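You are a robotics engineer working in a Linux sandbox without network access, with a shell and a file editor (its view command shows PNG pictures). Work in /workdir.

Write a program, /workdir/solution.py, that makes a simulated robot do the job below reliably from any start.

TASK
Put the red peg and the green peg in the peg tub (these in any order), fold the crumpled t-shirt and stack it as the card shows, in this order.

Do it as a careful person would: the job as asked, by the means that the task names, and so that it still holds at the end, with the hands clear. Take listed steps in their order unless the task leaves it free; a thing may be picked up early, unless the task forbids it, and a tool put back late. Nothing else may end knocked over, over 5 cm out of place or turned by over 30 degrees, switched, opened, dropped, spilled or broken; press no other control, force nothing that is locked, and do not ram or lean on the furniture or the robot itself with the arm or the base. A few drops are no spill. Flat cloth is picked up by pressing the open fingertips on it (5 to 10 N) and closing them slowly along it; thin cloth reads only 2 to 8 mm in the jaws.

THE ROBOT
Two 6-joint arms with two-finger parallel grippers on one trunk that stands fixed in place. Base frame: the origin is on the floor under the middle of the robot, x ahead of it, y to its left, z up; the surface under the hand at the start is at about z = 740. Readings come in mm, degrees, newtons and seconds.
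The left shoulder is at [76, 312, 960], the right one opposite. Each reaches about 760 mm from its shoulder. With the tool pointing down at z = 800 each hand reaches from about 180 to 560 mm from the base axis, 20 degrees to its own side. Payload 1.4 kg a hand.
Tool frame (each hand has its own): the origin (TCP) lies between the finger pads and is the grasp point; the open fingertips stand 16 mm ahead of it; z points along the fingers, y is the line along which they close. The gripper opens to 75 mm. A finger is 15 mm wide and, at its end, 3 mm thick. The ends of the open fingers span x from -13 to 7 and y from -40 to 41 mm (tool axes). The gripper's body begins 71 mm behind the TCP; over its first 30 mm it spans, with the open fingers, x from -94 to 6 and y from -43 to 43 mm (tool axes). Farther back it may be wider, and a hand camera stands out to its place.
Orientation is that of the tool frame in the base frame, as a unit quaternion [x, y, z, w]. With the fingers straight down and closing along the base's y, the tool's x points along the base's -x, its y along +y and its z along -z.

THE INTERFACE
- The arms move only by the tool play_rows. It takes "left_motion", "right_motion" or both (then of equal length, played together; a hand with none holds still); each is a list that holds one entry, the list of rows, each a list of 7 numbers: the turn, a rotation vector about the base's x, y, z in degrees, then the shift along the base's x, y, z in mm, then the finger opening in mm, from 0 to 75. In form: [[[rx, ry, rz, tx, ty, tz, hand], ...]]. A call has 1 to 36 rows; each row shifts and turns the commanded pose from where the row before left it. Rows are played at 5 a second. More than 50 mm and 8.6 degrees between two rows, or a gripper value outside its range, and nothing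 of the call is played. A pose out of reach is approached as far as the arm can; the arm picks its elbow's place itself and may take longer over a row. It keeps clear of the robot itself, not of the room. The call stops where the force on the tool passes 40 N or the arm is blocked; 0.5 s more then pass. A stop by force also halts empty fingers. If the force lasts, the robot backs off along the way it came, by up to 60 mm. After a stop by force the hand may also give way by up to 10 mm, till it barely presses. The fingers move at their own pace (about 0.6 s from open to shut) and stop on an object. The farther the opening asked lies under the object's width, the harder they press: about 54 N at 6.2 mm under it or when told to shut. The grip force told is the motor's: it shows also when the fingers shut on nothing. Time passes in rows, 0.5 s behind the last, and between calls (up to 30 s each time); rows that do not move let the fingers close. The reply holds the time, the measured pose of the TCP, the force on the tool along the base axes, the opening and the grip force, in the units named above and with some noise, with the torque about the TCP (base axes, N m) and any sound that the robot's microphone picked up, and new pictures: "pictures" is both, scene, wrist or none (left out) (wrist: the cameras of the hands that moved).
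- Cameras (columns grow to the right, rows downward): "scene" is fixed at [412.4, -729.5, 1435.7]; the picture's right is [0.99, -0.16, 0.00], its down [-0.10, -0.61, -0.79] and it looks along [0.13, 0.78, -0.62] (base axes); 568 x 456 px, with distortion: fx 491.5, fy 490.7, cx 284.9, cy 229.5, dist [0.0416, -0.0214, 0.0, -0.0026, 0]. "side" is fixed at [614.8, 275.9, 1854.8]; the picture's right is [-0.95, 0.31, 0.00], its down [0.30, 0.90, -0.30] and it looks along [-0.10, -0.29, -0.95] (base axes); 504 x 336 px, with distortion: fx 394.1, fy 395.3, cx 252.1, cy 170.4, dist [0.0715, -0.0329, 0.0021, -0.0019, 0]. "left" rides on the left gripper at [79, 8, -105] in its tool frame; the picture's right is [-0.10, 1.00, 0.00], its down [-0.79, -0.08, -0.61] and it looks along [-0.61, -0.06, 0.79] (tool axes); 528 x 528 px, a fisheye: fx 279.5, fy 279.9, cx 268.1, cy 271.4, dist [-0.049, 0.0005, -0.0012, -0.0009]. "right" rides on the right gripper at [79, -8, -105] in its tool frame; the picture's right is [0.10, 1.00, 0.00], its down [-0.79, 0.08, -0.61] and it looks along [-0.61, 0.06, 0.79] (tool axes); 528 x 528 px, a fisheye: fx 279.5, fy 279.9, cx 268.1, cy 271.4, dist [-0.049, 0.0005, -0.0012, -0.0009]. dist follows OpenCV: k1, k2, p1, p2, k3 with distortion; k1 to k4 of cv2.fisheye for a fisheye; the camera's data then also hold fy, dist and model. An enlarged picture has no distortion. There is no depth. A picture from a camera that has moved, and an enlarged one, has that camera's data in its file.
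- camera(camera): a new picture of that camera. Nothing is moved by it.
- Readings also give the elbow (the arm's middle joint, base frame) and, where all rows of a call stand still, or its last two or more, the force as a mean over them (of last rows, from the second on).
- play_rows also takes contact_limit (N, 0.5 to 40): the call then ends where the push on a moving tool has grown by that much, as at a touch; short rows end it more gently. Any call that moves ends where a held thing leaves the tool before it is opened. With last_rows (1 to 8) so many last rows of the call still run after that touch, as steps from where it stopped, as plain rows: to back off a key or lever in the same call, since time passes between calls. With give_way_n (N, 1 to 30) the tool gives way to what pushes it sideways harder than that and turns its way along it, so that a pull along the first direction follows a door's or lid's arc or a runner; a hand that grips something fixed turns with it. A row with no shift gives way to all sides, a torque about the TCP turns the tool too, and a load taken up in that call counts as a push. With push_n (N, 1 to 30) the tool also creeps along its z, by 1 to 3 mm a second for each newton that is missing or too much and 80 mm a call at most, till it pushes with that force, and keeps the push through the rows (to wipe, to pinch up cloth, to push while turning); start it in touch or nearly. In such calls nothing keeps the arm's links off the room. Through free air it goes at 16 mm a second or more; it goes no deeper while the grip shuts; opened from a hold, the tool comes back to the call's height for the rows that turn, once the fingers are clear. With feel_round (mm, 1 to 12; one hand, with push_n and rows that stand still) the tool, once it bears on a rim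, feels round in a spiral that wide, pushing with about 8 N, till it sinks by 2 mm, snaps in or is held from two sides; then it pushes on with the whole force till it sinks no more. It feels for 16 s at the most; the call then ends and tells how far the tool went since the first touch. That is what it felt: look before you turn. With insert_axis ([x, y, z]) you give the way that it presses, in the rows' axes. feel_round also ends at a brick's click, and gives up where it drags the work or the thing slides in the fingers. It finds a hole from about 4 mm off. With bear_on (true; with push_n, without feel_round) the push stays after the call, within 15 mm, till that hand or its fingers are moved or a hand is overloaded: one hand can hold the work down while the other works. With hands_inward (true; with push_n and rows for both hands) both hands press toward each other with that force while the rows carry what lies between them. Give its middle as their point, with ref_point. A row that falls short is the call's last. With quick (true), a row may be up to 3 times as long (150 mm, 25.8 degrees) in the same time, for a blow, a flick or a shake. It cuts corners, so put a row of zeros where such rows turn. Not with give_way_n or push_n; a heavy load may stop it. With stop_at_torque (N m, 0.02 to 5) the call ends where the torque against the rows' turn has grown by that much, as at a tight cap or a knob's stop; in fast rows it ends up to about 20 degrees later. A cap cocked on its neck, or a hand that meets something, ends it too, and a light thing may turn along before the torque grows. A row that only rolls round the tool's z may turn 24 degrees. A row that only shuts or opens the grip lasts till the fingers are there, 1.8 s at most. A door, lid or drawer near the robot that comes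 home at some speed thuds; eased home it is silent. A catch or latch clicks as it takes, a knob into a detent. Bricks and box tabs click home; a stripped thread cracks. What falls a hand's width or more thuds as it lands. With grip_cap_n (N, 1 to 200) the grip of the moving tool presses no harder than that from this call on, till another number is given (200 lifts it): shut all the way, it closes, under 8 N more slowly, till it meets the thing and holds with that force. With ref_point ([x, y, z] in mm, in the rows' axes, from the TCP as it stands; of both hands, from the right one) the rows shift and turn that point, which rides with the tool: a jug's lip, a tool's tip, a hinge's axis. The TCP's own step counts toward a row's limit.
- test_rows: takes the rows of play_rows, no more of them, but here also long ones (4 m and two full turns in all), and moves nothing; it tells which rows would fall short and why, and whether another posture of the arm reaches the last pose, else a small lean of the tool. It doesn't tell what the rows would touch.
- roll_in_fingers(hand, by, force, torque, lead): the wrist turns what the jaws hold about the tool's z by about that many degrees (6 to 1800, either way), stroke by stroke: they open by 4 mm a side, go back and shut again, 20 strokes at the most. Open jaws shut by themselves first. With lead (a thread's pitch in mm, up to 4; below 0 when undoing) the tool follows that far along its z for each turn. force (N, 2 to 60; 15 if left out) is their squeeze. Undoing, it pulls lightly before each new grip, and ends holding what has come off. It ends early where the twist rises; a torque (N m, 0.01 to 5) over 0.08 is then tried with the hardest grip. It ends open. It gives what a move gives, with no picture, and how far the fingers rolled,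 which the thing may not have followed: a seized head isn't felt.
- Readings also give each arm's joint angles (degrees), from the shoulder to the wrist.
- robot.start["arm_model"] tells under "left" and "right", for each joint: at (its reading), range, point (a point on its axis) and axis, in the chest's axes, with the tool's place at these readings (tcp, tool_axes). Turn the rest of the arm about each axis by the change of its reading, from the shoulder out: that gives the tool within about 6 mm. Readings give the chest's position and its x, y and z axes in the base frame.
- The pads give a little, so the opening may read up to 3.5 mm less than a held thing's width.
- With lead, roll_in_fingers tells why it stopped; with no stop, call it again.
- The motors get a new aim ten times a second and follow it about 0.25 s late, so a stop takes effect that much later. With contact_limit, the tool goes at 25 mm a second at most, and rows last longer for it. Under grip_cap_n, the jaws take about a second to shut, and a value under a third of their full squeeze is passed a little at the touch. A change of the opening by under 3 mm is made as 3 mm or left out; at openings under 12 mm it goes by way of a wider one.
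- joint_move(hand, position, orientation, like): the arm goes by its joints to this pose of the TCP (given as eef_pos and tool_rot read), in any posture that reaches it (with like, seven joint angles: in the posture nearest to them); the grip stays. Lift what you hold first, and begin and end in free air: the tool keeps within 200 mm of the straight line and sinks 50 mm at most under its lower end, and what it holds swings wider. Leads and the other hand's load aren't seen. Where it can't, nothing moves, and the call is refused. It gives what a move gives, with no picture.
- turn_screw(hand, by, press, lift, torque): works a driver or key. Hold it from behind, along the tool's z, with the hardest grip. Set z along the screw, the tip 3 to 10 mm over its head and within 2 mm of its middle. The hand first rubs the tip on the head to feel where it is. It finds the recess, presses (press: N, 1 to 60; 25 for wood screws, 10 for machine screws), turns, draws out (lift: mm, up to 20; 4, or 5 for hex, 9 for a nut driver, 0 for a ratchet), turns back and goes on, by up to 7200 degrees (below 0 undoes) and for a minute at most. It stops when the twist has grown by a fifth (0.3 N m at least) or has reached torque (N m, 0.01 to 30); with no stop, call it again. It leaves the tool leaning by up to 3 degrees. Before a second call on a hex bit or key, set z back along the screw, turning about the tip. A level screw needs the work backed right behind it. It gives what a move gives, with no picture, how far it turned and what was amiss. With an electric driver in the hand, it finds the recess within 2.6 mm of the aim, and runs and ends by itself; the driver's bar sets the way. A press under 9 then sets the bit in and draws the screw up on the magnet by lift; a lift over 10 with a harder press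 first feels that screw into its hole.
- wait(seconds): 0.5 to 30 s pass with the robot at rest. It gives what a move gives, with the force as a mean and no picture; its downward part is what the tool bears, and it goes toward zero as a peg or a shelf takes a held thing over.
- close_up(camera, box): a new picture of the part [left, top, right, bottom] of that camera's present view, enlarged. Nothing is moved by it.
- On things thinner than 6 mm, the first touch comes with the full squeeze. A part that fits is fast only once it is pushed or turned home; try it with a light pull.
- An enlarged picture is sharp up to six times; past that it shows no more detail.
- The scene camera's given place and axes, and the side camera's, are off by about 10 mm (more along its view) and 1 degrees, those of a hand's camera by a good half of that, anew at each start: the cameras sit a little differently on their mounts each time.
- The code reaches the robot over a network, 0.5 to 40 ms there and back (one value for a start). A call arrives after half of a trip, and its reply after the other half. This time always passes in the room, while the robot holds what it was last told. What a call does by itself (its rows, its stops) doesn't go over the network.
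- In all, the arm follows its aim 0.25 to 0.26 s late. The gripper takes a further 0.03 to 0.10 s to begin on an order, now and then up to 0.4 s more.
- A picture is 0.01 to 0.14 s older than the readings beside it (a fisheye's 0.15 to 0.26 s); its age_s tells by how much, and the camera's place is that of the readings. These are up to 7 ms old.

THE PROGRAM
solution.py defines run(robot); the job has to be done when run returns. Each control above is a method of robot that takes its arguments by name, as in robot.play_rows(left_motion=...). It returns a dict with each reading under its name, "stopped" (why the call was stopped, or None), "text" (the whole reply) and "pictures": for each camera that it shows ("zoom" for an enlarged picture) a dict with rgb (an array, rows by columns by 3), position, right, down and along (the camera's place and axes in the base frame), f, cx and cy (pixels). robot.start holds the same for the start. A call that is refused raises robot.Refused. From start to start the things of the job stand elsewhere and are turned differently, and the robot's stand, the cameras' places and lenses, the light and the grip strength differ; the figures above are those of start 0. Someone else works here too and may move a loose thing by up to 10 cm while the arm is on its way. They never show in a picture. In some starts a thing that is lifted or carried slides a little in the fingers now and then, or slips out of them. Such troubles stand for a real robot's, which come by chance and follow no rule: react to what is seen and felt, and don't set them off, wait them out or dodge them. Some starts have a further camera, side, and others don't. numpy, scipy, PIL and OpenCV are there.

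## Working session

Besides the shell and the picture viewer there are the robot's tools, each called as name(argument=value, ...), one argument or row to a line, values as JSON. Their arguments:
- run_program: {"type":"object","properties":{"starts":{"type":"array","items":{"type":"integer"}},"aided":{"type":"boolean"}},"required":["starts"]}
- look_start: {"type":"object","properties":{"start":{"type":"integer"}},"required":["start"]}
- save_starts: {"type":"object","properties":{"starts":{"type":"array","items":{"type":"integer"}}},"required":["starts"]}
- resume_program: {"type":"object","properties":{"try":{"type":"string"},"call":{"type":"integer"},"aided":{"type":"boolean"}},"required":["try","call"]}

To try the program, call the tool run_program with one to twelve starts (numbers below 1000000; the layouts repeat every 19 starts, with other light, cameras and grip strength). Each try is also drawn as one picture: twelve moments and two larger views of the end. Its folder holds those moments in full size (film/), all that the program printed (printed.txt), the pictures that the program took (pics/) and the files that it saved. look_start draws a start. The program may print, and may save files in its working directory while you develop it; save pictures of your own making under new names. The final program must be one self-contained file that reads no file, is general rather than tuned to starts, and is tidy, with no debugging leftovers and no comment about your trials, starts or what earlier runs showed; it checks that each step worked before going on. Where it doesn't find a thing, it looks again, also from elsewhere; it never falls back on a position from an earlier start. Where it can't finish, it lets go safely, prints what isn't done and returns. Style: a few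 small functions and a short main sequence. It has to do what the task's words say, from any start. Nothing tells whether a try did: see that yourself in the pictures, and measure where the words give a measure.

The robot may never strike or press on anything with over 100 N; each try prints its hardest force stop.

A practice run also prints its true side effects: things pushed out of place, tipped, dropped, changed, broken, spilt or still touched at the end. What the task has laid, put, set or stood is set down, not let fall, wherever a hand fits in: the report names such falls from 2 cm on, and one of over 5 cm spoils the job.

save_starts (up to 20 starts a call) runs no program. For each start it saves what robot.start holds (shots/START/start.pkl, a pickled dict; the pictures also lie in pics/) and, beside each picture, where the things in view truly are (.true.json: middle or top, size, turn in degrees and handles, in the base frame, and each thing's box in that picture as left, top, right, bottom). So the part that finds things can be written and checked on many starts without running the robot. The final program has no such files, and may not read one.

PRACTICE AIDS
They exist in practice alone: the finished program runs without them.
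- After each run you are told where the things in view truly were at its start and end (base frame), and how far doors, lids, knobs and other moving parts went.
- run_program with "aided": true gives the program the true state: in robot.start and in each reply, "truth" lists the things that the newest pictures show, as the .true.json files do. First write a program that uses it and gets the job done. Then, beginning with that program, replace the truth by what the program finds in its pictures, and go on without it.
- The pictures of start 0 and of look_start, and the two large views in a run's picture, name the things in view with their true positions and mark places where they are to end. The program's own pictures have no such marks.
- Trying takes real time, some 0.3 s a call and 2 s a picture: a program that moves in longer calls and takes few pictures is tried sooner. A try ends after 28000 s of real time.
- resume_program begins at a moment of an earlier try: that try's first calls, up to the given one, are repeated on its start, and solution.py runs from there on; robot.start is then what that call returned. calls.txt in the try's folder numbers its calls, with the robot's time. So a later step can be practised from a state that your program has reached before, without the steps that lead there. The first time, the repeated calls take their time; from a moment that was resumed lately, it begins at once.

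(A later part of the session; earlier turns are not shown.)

View /workdir/my/a.png

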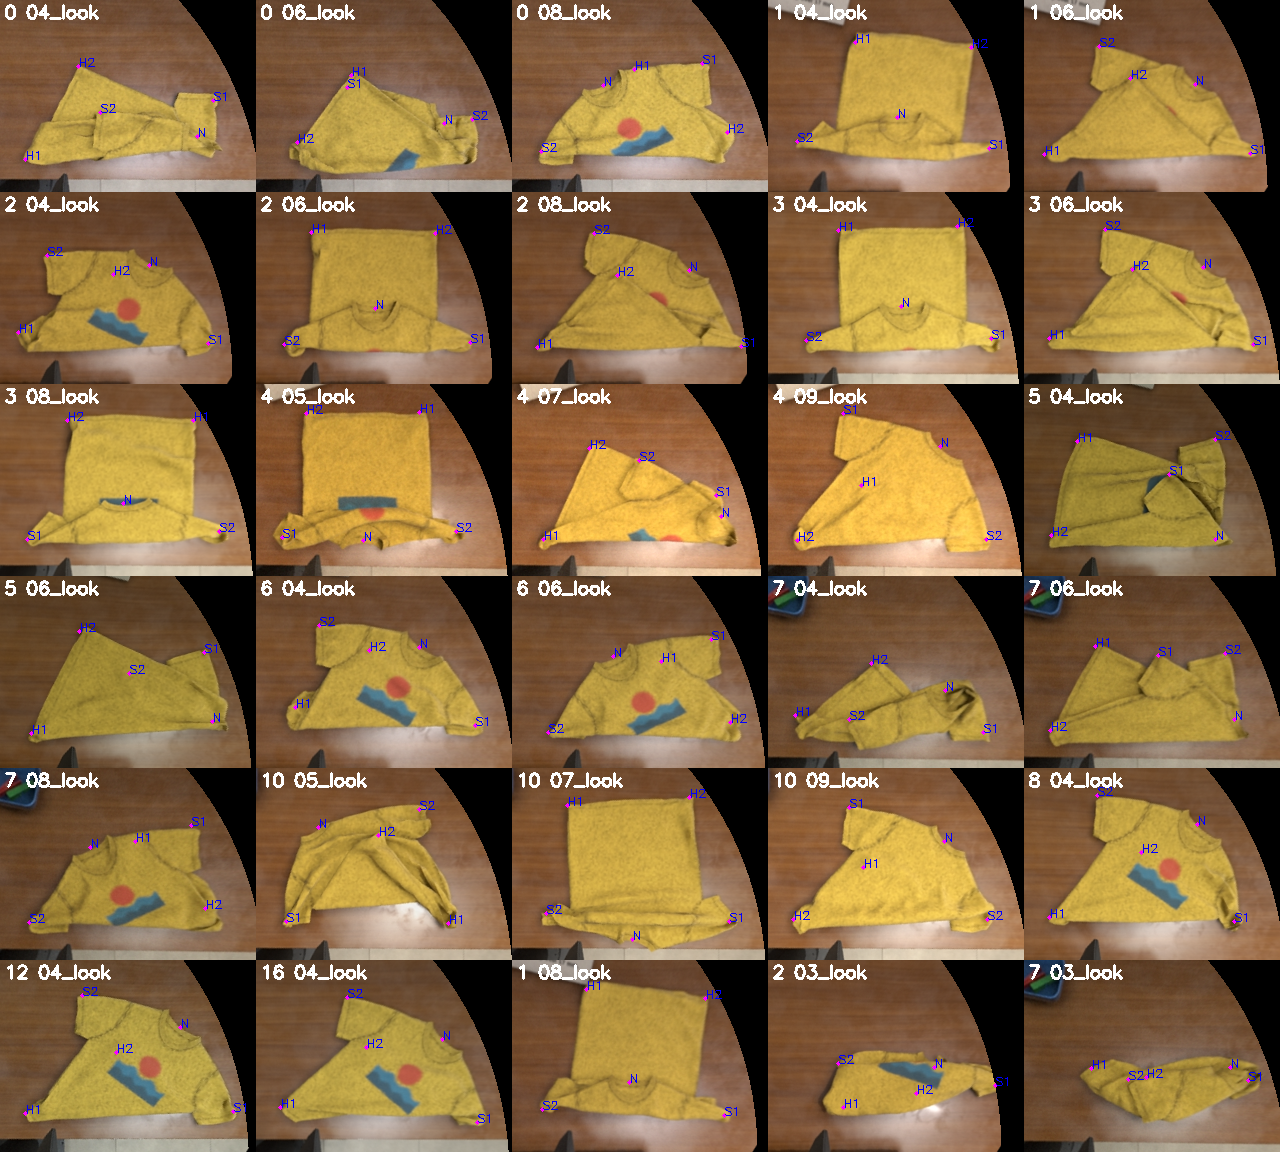

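```bash
cd /workdir; ls; wc -l my/*.py
```

```text
mir
my
pics
runs
shots
solution.py
start0
    84 my/ba.py
     8 my/c1.py
    52 my/c2.py
    11 my/c3.py
    20 my/c4.py
    13 my/c5.py
    49 my/cam.py
    13 my/chain.py
    16 my/coll.py
    10 my/d1.py
    19 my/d2.py
    21 my/d3.py
    12 my/d4.py
    14 my/d5.py
     9 my/d6.py
    16 my/d7.py
    14 my/d8.py
    58 my/dev.py
    28 my/e1.py
    34 my/e10.py
    41 my/e11.py
    34 my/e12.py
    27 my/e13.py
    24 my/e14.py
    19 my/e15.py
    96 my/e2.py
    14 my/e3.py
   168 my/e4.py
    13 my/e5.py
    37 my/e6.py
    11 my/e7.py
    25 my/e8.py
    27 my/e9.py
   120 my/fold.py
   119 my/kin.py
    11 my/ld.py
   141 my/lib.py
     8 my/m1.py
    33 my/m2.py
    71 my/m3.py
    22 my/maps.py
     8 my/mirror.py
    42 my/mock.py
   104 my/motion.py
    86 my/pegs.py
     3 my/pics.py
     9 my/pk.py
   163 my/rig.py
    19 my/rv.py
   203 my/see.py
    91 my/shirt.py
    21 my/show.py
   139 my/spread.py
    22 my/st1.py
    15 my/st2.py
    23 my/st3.py
    24 my/st4.py
    28 my/st5.py
    22 my/st6.py
    25 my/sv.py
    13 my/t1.py
    30 my/t2.py
    24 my/t3.py
    20 my/t4.py
     9 my/t5.py
    27 my/t6.py
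     5 my/t7.py
    15 my/t8.py
    14 my/t9.py
    14 my/tab.py
    97 my/things.py
    16 my/tops.py
  2893 total
```

```bash
cd /workdir; cat my/kin.py my/see.py my/rig.py
```

```text
import itertools

import cv2
import numpy as np
from scipy import ndimage, optimize, stats
from scipy.spatial.transform import Rotation as Rot

TABLE = 740.0
BASE = {'left': np.array([60.0, 300.0, 960.0]), 'right': np.array([60.0, -300.0, 960.0])}
UP = np.array([0.0, 0.0, 1.0])
OPEN = 75.0
EASY_STRETCH = 502.0
TIP = np.array([0.0, 0.0, 16.0])
HAND_CORNERS = np.array([[79, 0, -121], [-94, 43, -100], [-94, -43, -100], [6, 43, -100], [6, -43, -100]])
HAND_SKIN = np.array([[x, side * y, z] for xs, y, z in (((-13, 7), 26, 0), ((-41, 7), 33, -30), ((-69, 7), 40, -60), ((-94, 6), 43, -87), ((97,), 25, -115))
                      for x in xs for side in (-1, 1)])


# ---------------------------------------------------------------- geometry of the arms

def unit(v):
    return v / np.maximum(np.linalg.norm(v, axis=-1, keepdims=True), 1e-9)


def length(v):
    return np.linalg.norm(v, axis=-1)


def heading(v):
    return np.degrees(np.arctan2(v[1], v[0]))


def way(angle):
    return np.array([np.cos(np.radians(angle)), np.sin(np.radians(angle))])


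def wrap(angle):
    return (angle + 180) % 360 - 180


def at(xy, height):
    return np.array([xy[0], xy[1], TABLE + height])


def turn(vector):
    """The matrix of a rotation vector in degrees."""
    return cv2.Rodrigues(np.radians(vector))[0]


def tool(yaw, tilt=0.0, lean=0.0):
    """Tool axes: fingers down, tipped by tilt toward the heading yaw, closing across that heading."""
    return turn(yaw * UP) @ turn([0, -tilt, 0]) @ turn([lean, 0, 0]) @ np.diag([-1.0, 1.0, -1.0])


def bearing(hand, pos):
    return heading(np.asarray(pos)[:2] - BASE[hand][:2])


def posture(hand, tip, rot):
    """The arm's angles for a pose of the fingertips (swing, shoulder, bend, pitch, lean, roll) and its stretch."""
    x, z = rot[:, 0], rot[:, 2]
    wrist = tip - 182.3 * z - 44.0 * x - BASE[hand]
    swing = np.arctan2(wrist[1], wrist[0])
    out, side = np.array([np.cos(swing), np.sin(swing), 0]), np.array([-np.sin(swing), np.cos(swing), 0])
    pitch = np.arctan2(z @ out, -z[2])
    ahead = np.cos(pitch) * out + np.sin(pitch) * UP
    far, high = wrist @ out - 20 - 74 * np.sin(pitch), wrist[2] + 74 * np.cos(pitch)
    span = np.hypot(far, high)
    bend = np.arccos(max(-1, min(1, (span ** 2 - 264 ** 2 - 252.2 ** 2) / (2 * 264 * 252.2))))
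    shoulder = np.arctan2(far, high) - np.arctan2(252.2 * np.sin(bend), 264 + 252.2 * np.cos(bend))
    return *np.degrees([swing, shoulder, bend, pitch, np.arcsin(z @ side), np.arctan2(-rot[:, 1] @ ahead, -x @ ahead)]), span


def slack(hand, tip, rot, stretch=514):
    """How far a pose of the fingertips lies inside the arm's limits (degrees; 2 mm count as one)."""
    swing, shoulder, bend, pitch, lean, roll, span = posture(hand, tip, rot)
    parts = tip + HAND_CORNERS @ rot.T
    return min(110 - abs(swing), shoulder + 60, 115 - shoulder, 143 - bend, 87 - abs(166.2 - pitch - shoulder - bend),
               75 - abs(lean), 116 - abs(roll), (stretch - span) / 2, np.max([parts[:, 0] - 176, abs(parts[:, 1]) - 450, parts[:, 2] - 925], 0).min() / 2)


def within_reach(hand, tip, rot):
    """The tool axes, rolled back and pitched no more than the arm needs to bring the fingertips to tip."""
    axis = np.r_[way(bearing(hand, tip) - 90), 0]

    def pitched(pitch):
        axes = turn(pitch * axis) @ rot
        roll = posture(hand, tip, axes)[5]
        return axes @ turn((roll - np.clip(roll, -112, 112)) * UP)

    room = lambda pitch: min(2, slack(hand, tip, pitched(pitch), EASY_STRETCH))
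    if room(0) >= 2:
        return pitched(0)
    best = max(sorted(range(-60, 131, 10), key=abs), key=room)
    for step in np.sign(best) * np.array([5, 2.5, 1.2, 0.6]):
        best -= step * (room(best - step) >= 2)
    return pitched(best)


def bent(hand, pos, rot, errors):
    """The true pose of the tool, from the pose read and its errors (turn and shift, in the arm's own plane)."""
    plane = turn(bearing(hand, pos) * UP)
    return pos + plane @ errors[3:6], turn(plane @ errors[:3]) @ rot


def crowding(tip, rot, blocks):
    """How deep the hand would stand in the things on the table."""
    parts = tip + HAND_SKIN @ rot.T
    return sum(np.minimum(8 - block.distance(parts[:, :2]), TABLE + block.size[2] + 8 - parts[:, 2]).max().clip(0) for block in blocks)


def stance(hand, tip, along, strict, blocks=(), steepest=40, leans=(0, -8, 8, -16, 16), tilt=0):
    """The cost and the turn (yaw, tilt, lean) of the easiest way to bring the fingertips to tip, closing across the heading along."""
    ahead, best = bearing(hand, tip), (np.inf, None)
    turns = itertools.product(ahead + np.arange(-110, 111, 10), range(-20, steepest + 1, 5), leans)
    for cost, *turned in sorted((strict * wrap(2 * (y - along)) ** 2 / 240 + abs(y - ahead) / 20 + abs(t - tilt) / 2 + abs(l), y, t, l) for y, t, l in turns):
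        if cost < min(best[0], 110) and slack(hand, tip - 8 * UP, tool(*turned)) >= 3:
            best = min(best, (cost + 2 * crowding(tip, tool(*turned), blocks), turned))
    return best


# ---------------------------------------------------------------- cameras

class View:
    """A picture and the pose of its camera."""

    def __init__(self, picture, hidden=None):
        self.rgb, self.place = picture['rgb'], np.array(picture['position'], float)
        self.axes = np.array([picture[k] for k in ('right', 'down', 'along')], float)
        self.focal = np.array([picture['f'], picture.get('fy', picture['f'])])
        self.centre = np.array([picture['cx'], picture['cy']])
        self.dist = np.array(picture.get('dist', np.zeros(4)))
        self.fisheye = picture.get('model') == 'fisheye'
        self.hidden = np.zeros(self.rgb.shape[:2], bool) if hidden is None else hidden

    def pixels(self, points):
        d = (points - self.place) @ self.axes.T
        r = np.hypot(d[..., 0], d[..., 1]) + 1e-9
        angle = np.arctan2(r, d[..., 2])
        t = angle if self.fisheye else np.tan(np.minimum(angle, 1.0))
        t = t * (1 + t * t * (self.dist[0] + t * t * self.dist[1]))
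        return np.where((angle < (1.04 if self.fisheye else 0.85))[..., None], d[..., :2] * (t / r)[..., None] * self.focal + self.centre, -99)

    def rays(self, pixels):
        """Directions of pixels in the camera's own axes."""
        p = (pixels - self.centre) / self.focal
        t = r = np.linalg.norm(p, axis=-1, keepdims=True)
        for _ in range(6):
            t = r / (1 + t * t * (self.dist[0] + t * t * self.dist[1]))
        angle = t if self.fisheye else np.arctan(t)
        return np.concatenate([unit(p) * np.sin(angle), np.cos(angle)], -1)

    def toward(self, xy):
        """The direction of a place on the table, in the camera's own axes."""
        return unit(at(xy, 0) - self.place) @ self.axes.T

    def above(self, grid, height=0.0):
        """The picture as seen from straight above, on a level plane, and where it shows that plane."""
        uv = self.pixels(grid.points(height)).astype(np.float32)
        return cv2.remap(self.rgb, uv, None, cv2.INTER_LINEAR), cv2.remap(np.uint8(~self.hidden), uv, None, cv2.INTER_NEAREST) > 0


class Grid:
    """Cells on the table: rows run along x, columns along y."""

    def __init__(self, low, high, cell):
        self.low, self.cell = np.array(low, float), cell
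        self.shape = tuple(np.ceil((np.array(high) - self.low) / cell).astype(int))

    def xy(self, cells):
        return self.low + np.asarray(cells) * self.cell

    def cells(self, xy):
        return (np.asarray(xy)[..., :2] - self.low) / self.cell

    def points(self, height=0.0):
        return np.dstack([self.xy(np.moveaxis(np.indices(self.shape), 0, -1)), np.full(self.shape, TABLE + height)])

    def fill(self, polygon):
        return cv2.fillPoly(np.zeros(self.shape, np.uint8), [np.int32(16 * self.cells(polygon)[:, ::-1])], 1, shift=4) > 0


def colours(rgb):
    """Masks of the colours that matter."""
    hue, sat, val = np.moveaxis(cv2.cvtColor(cv2.GaussianBlur(rgb, (0, 0), 0.7).astype(np.float32) / 255, cv2.COLOR_RGB2HSV), -1, 0)
    masks = {name: ((hue - low) % 360 < high - low) & (sat > pure) & (val > 0.1) for name, (low, high, pure) in HUES.items()}
    return {**masks, 'cloth': masks['yellow'] | masks['red'] | masks['teal'], 'grey': (sat < 0.3) | (val < 0.15), 'dark': (sat < 0.3) & (val < 0.4)}


def finger_mask(views):
    """The pixels of a hand's camera that show its own gripper: dark and colourless in every view."""
    rgb = np.array([cv2.GaussianBlur(v.rgb, (0, 0), 0.8) for v in views], float)
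    chroma = np.sort(rgb.max(-1) - rgb.min(-1), axis=0)[-2:].mean(0)
    parts, _ = ndimage.label(ndimage.binary_opening(chroma < 0.4 * np.median(chroma[120:220, 150:380])))
    return (parts > 0) & np.isin(parts, parts[344, 150:390])


def finger_tips(mask):
    """The pixels of the two fingertips."""
    tips = []
    for left in (150, 290):
        parts, _ = ndimage.label(mask[200:345, left:left + 100])
        part = np.argwhere(parts == np.bincount(parts[-1][parts[-1] > 0]).argmax())
        tips.append(part[part[:, 0] <= part[:, 0].min() + 2].mean(0)[::-1] + [left, 199])
    return np.array(tips)


def grain(view):
    """The table's grain as seen from above, and the places where a whole patch of it shows."""
    rgb, seen = view.above(MAP)
    near = length(MAP.points() - view.place) < 2.2 * (view.place[2] - TABLE)
    wood = np.float32(ndimage.minimum_filter(seen & near & (ndimage.uniform_filter(np.float32(colours(rgb)['wood']), 3) > 0.5), 7))
    grey = np.log(rgb[..., :2].sum(-1, dtype=np.float32) + 20)
    fine, broad = (cv2.GaussianBlur(grey * wood, (0, 0), s) / (cv2.GaussianBlur(wood, (0, 0), s) + 1e-6) for s in (0.9, 5))
    return (fine - broad) * wood, ndimage.uniform_filter(wood, 2 * PATCH + 1) > 0.85


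def shifts(one, other, reach, most):
    """Patches of grain that two views share: their cells in each, and how sure each direction is."""
    found, edge = [], PATCH + reach
    shared = np.argwhere((one[1] & other[1])[edge:-edge:18, edge:-edge:18]) * 18 + edge
    for r, c in shared[::1 + len(shared) // most]:
        patch = one[0][r - PATCH:r + PATCH + 1, c - PATCH:c + PATCH + 1]
        score = cv2.matchTemplate(other[0][r - edge:r + edge + 1, c - edge:c + edge + 1], patch, cv2.TM_CCOEFF_NORMED)
        i, j = np.unravel_index(score.argmax(), score.shape)
        if score[i, j] > 0.6 and 0 < i < 2 * reach and 0 < j < 2 * reach:
            s = score[i - 1:i + 2, j - 1:j + 2]
            twist = (s[0, 2] + s[2, 0] - s[0, 0] - s[2, 2]) / 4
            sharp = np.array([[2 * s[1, 1] - s[0, 1] - s[2, 1], twist], [twist, 2 * s[1, 1] - s[1, 0] - s[1, 2]]]) + 0.002 * np.eye(2)
            if np.linalg.det(sharp) > 0:
                step = np.linalg.solve(sharp, [s[2, 1] - s[0, 1], s[1, 2] - s[1, 0]]).clip(-2, 2) / 2
                found.append(((r, c), (r + i - reach + step[0], c + j - reach + step[1]), np.linalg.cholesky(sharp / np.trace(sharp))))
    return found


def mounted(hand, pose, picture, errors):
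    """The true place and axes of a hand's camera; errors: of the joints, then of the camera's mount."""
    pos, rot = bent(hand, *pose, errors)
    axes = np.array([picture[k] for k in ('right', 'down', 'along')]) @ pose[1]
    return (pos + rot @ (pose[1].T @ (picture['position'] - pose[0]) + errors[9:12]),
            axes @ (rot @ turn(errors[6:9])).T)


def soft(gaps, scale):
    """Residuals that grow ever more slowly beyond the scale, so that false matches do little harm."""
    size = length(gaps)[:, None] + 1e-9
    return (gaps / size * scale * np.sqrt(np.log1p((size / scale) ** 2))).ravel()


def calibrate(shots, hidden, tips):
    """The errors of both arms that make all shots (hand, pose, picture) agree on the table's grain, and the views."""
    hands = [shot[0] for shot in shots]
    views = [View(picture, hidden[hand]) for hand, _, picture in shots]
    spread = np.r_[ERROR_SPREAD, ERROR_SPREAD, np.tile(PLAY_SPREAD, len(shots))]

    def errors(x):
        return dict(zip(BASE, (x * spread)[:24].reshape(2, 12)))

    def cameras(x):
        play = np.pad((x * spread)[24:].reshape(-1, 6), ((0, 0), (0, 6)))
        return map(np.array, zip(*[mounted(*shot, errors(x)[shot[0]] + p) for shot, p in zip(shots, play)]))

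    def misses(x, which, rays, weights, scale):
        places, axes = cameras(x)
        d = np.einsum('npi,npij->npj', rays, axes[which])
        far = (TABLE - places[which][..., 2]) / d[..., 2]
        hits = (places[which] + d * far[..., None])[..., :2]
        out = [x, soft(np.einsum('ni,nij->nj', hits[:, 0] - hits[:, 1], weights) * (300 / far.mean(1))[:, None], scale)]
        for hand in BASE:
            k = hands.index(hand)
            place, seen = mounted(*shots[k], np.r_[np.zeros(6), errors(x)[hand][6:]])
            pos, rot = shots[k][1]
            out.append(500 * (unit(pos + FINGERTIPS @ rot.T - place) @ seen.T - views[k].rays(tips[hand])).ravel())
        return np.concatenate(out)

    x = np.zeros(len(spread))
    for reach, scales in ((22, (10, 3)), (10, (3,)), (5, (1.5,))):
        grains = [grain(view) for view in views]
        pairs = [((i, j), [views[i].toward(MAP.xy(a)), views[j].toward(MAP.xy(b))], weight)
                 for i in range(len(views)) for j in range(i) for a, b, weight in shifts(grains[i], grains[j], reach, 50)]
        for scale in scales:
            x = optimize.least_squares(misses, x, args=(*map(np.array, zip(*pairs)), scale), max_nfev=5).x
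        for view, place, axes in zip(views, *cameras(x)):
            view.place, view.axes = place, axes
        log('calib', len(pairs), round(np.median(np.abs(misses(x, *map(np.array, zip(*pairs)), 100)[len(x):])), 2))  # dev
    return errors(x), views


def chart(views):
    """The grain of the whole table, put together from several views."""
    grains = [grain(view) for view in views]
    weights = np.array([(fine != 0) / length(MAP.points() - view.place) ** 4 for view, (fine, _) in zip(views, grains)])
    whole = (weights * [fine for fine, _ in grains]).sum(0) / (weights.sum(0) + 1e-20)
    return np.float32(whole), ndimage.uniform_filter(np.float32(whole != 0), 2 * PATCH + 1) > 0.85


def locate(shot, hidden, errors, table):
    """The view of a shot, with the play of the joints taken out by matching it to the table's grain."""
    pose = lambda x: mounted(*shot, errors + np.r_[x * PLAY_SPREAD, np.zeros(6)])

    def misses(x, rays, places, weights, scale):
        place, axes = pose(x)
        d = rays @ axes
        return np.r_[x, soft(np.einsum('ni,nij->nj', (place + d * (TABLE - place[2]) / d[:, 2:])[:, :2] - places, weights), scale)]

    view, x = View(shot[2], hidden), np.zeros(6)
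    view.place, view.axes = pose(x)
    for reach, scales in ((24, (15, 5)), (7, (4, 1.5))):
        found = [(view.toward(MAP.xy(a)), MAP.xy(b), weight) for a, b, weight in shifts(grain(view), table, reach, 90)]
        for scale in scales if len(found) >= 8 else ():
            x = optimize.least_squares(misses, x, args=(*map(np.array, zip(*found)), scale), max_nfev=6).x
        view.place, view.axes = pose(x)
        log('locate', len(found), np.round(x * PLAY_SPREAD, 1), found and round(np.median(np.abs(misses(x, *map(np.array, zip(*found)), 100)[6:])), 2))  # dev
    return view


MAP = Grid((60, -800), (860, 700), 2.0)
PATCH = 16
FINGERTIPS = np.array([[3.0, -39.5, 16.0], [3.0, 39.5, 16.0]])
ERROR_SPREAD = np.array([2, 2, 2, 2, 2, 3, 0.6, 0.6, 0.6, 5, 5, 5])
PLAY_SPREAD = np.array([0.4, 0.5, 0.8, 2, 2, 2])
HUES = {'red': (-15, 15, 0.45), 'wood': (15, 35, 0.25), 'yellow': (35, 70, 0.42), 'green': (80, 165, 0.25), 'teal': (170, 206, 0.25), 'blue': (206, 240, 0.4)}


# ---------------------------------------------------------------- the two arms

def pose(xy, height, yaw, tilt=0.0, lean=0.0, grip=0.0):
    """A waypoint: the place of the fingertips, the turn of the tool and the opening."""
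    return np.array([xy[0], xy[1], TABLE + height, yaw, tilt, lean, grip], float)


def other(hand):
    return 'left' if hand == 'right' else 'right'


def motion(rows, first=0):
    """As many rows as one call takes."""
    return {hand + '_motion': [np.array(r[first:first + 36]).tolist()] for hand, r in rows.items()}


class Rig:
    """Moves the fingertips along waypoints and takes pictures whose pose is known."""

    def __init__(self, robot):
        self.robot, self.last = robot, robot.start
        self.errors = {hand: np.zeros(12) for hand in BASE}
        self.sent, self.aim, self.hidden, self.table = {}, {}, {}, None
        for hand in BASE:
            self.settle(hand, OPEN)

    def settle(self, hand, grip):
        """Takes the place where the hand is as its aim."""
        self.sent[hand] = self.read(hand)
        pos, rot = bent(hand, *self.sent[hand], self.errors[hand])
        yaw, tilt, lean = Rot.from_matrix(rot @ tool(0)).as_euler('ZYX', degrees=True)
        self.aim[hand] = np.r_[pos + rot @ TIP, bearing(hand, pos) + wrap(yaw - bearing(hand, pos)), -tilt, lean, grip]

    def read(self, hand):
        return np.array(self.last[hand + '_eef_pos']), Rot.from_quat(self.last[hand + '_tool_rot']).as_matrix()

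    def tip(self, hand):
        pos, rot = bent(hand, *self.read(hand), self.errors[hand])
        return pos + rot @ TIP

    def width(self, hand):
        return self.last[hand + '_grip_width']

    def order(self, hand, waypoint):
        """The pose that the motors must read to bring the fingertips to a waypoint."""
        tip, rot = bent(hand, waypoint[:3], tool(*waypoint[3:6]), -self.errors[hand])
        rot = within_reach(hand, tip, rot)
        return tip - rot @ TIP, rot

    def step(self, hand, pos, rot):
        return np.r_[Rot.from_matrix(rot @ self.sent[hand][1].T).as_rotvec(degrees=True), pos - self.sent[hand][0]]

    def rows(self, goals, speed, quick):
        """Rows that take the hands from their aims to the goals together."""
        limits = np.array([min(speed / 5, 120 if quick else 44), 25 if quick else 8.3])
        gaps = [goals[hand] - self.aim[hand] for hand in goals]
        count = int(np.ceil(max(1, *(length(gap[:3]) / limits[0] for gap in gaps), *(length(gap[3:6]) / limits[1] for gap in gaps))))
        rows = {hand: [] for hand in goals}
        for share in np.arange(1, count + 1) / count:
            waypoints = {hand: self.aim[hand] + share * gap for hand, gap in zip(goals, gaps)}
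            orders = {hand: self.order(hand, waypoint) for hand, waypoint in waypoints.items()}
            parts = int(np.ceil(max(1, *(length(self.step(hand, *order)[:3]) / limits[1] for hand, order in orders.items()))))
            for left in range(parts, 0, -1):
                for hand, order in orders.items():
                    step = np.round(self.step(hand, *order) / left, 1)
                    self.sent[hand] = self.sent[hand][0] + step[3:], turn(step[:3]) @ self.sent[hand][1]
                    rows[hand].append([*step, waypoints[hand][6]])
        self.aim.update({hand: goal.copy() for hand, goal in goals.items()})
        return rows

    def play(self, rows, **options):
        """Plays rows in as many calls as they need; tells whether all were played."""
        for first in range(0, len(next(iter(rows.values()))), 36):
            self.last = self.robot.play_rows(**motion(rows, first), **options)
            report(self, rows, first)  # dev
            short = bool(self.last['stopped']) or 'out of reach' in self.last['text']
            if short:
                for hand in rows:
                    self.settle(hand, rows[hand][first:first + 36][-1][6])
                return False
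        return True

    def plan(self, paths, speed, quick):
        """Rows that take each hand through its waypoints, leg by leg together."""
        paths = {hand: np.atleast_2d(path) for hand, path in paths.items()}
        legs = [self.rows({hand: path[min(i, len(path) - 1)] for hand, path in paths.items()}, pace, quick)
                for i, pace in enumerate(np.broadcast_to(speed, max(map(len, paths.values()))))]
        return {hand: [row for leg in legs for row in leg[hand]] for hand in paths}

    def go(self, paths, speed=240.0, **options):
        return self.play(self.plan(paths, speed, options.get('quick')), **options)

    def can(self, paths):
        """Whether the arms would get through their waypoints, clear of each other."""
        kept = dict(self.sent), dict(self.aim)
        rows = self.plan(paths, 600, True)
        self.sent, self.aim = kept
        text = self.robot.test_rows(**motion(rows))['text']
        log('can', text[:170])  # dev
        return 'fall short' not in text

    def grip(self, hands, opening):
        """Opens or shuts the fingers where they are."""
        for _ in range(2):
            if self.go({hand: np.r_[self.aim[hand][:6], opening] for hand in hands}):
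                return

    def let_go(self, hands, opening, height=None):
        """Opens the fingers, after sinking straight down to a height if one is given, and lifts the hands clear."""
        if height is not None:
            self.go({hand: np.r_[self.aim[hand][:2], TABLE + height, self.aim[hand][3:]] for hand in hands}, 160)
        self.go({hand: [np.r_[self.aim[hand][:6] + (0, 0, up, 0, 0, 0), opening] for up in (1.2, 2.4, 3.6, 110)] for hand in hands}, [6.5, 6.5, 6.5, 220])

    def shot(self, hand):
        return hand, self.read(hand), self.robot.camera(camera=hand)['pictures'][hand]

    def look(self, hand):
        self.last = self.robot.wait(seconds=0.5)
        return locate(self.shot(hand), self.hidden[hand], self.errors[hand], self.table)

    def dash(self, paths):
        """A quick move of empty hands through free air."""
        return self.go(paths, 450, quick=True)

    def draw_in(self):
        """Draws both hands in toward their shoulders before they swing to the front, clear of anything beside the table."""
        self.go({hand: [pose(BASE[hand][:2] + 190 * way(angle), 260, angle, 30, grip=OPEN) for angle in (bearing(hand, self.aim[hand]), 0)] for hand in BASE})

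    def tour(self):
        """Shots of the table from many poses of both hands."""
        shots = []
        for poses in SURVEY:
            self.go({hand: np.r_[p, OPEN] for hand, p in zip(BASE, poses)})
            shots += [self.shot(hand) for hand in BASE]
        return shots

    def survey(self):
        """Views of the whole table; the first time it learns the errors of both arms from them."""
        shots = self.tour()
        if self.table is not None:
            return [locate(shot, self.hidden[shot[0]], self.errors[shot[0]], self.table) for shot in shots]
        masks = {hand: finger_mask([View(shot[2]) for shot in shots if shot[0] == hand]) for hand in BASE}
        self.hidden = {hand: ndimage.binary_dilation(mask, iterations=3) for hand, mask in masks.items()}
        self.errors, views = calibrate(shots, self.hidden, {hand: finger_tips(mask) for hand, mask in masks.items()})
        self.table = chart(views)
        return views

    def overview(self, hand):
        """A view from high above, with the other hand out of the way."""
        self.dash({other(hand): PARK[other(hand)], hand: OVERVIEW[hand]})
        return self.look(hand)


SURVEY = [((300, 260, 980, -10, 0, 0), (330, -150, 980, 20, 0, 0)),
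          ((430, 230, 920, 10, 0, 0), (430, -330, 920, -20, 0, 0)),
          ((480, 130, 940, -30, 12, 0), (440, -420, 950, -70, 0, 0)),
          ((350, 130, 930, -80, 0, 0), (480, -200, 930, 50, 8, 0)),
          ((335, 110, 1110, -140, -17, 18), (400, -400, 960, 60, 0, 0)),
          ((260, 300, 980, -30, 0, 0), (300, -215, 1090, 140, -20, -13))]
OVERVIEW = {'left': np.r_[SURVEY[-2][0], OPEN], 'right': np.r_[SURVEY[-1][1], OPEN]}
PARK = {'left': pose((235, 295), 220, -10, grip=OPEN), 'right': pose((280, -450), 220, -10, grip=OPEN)}
```

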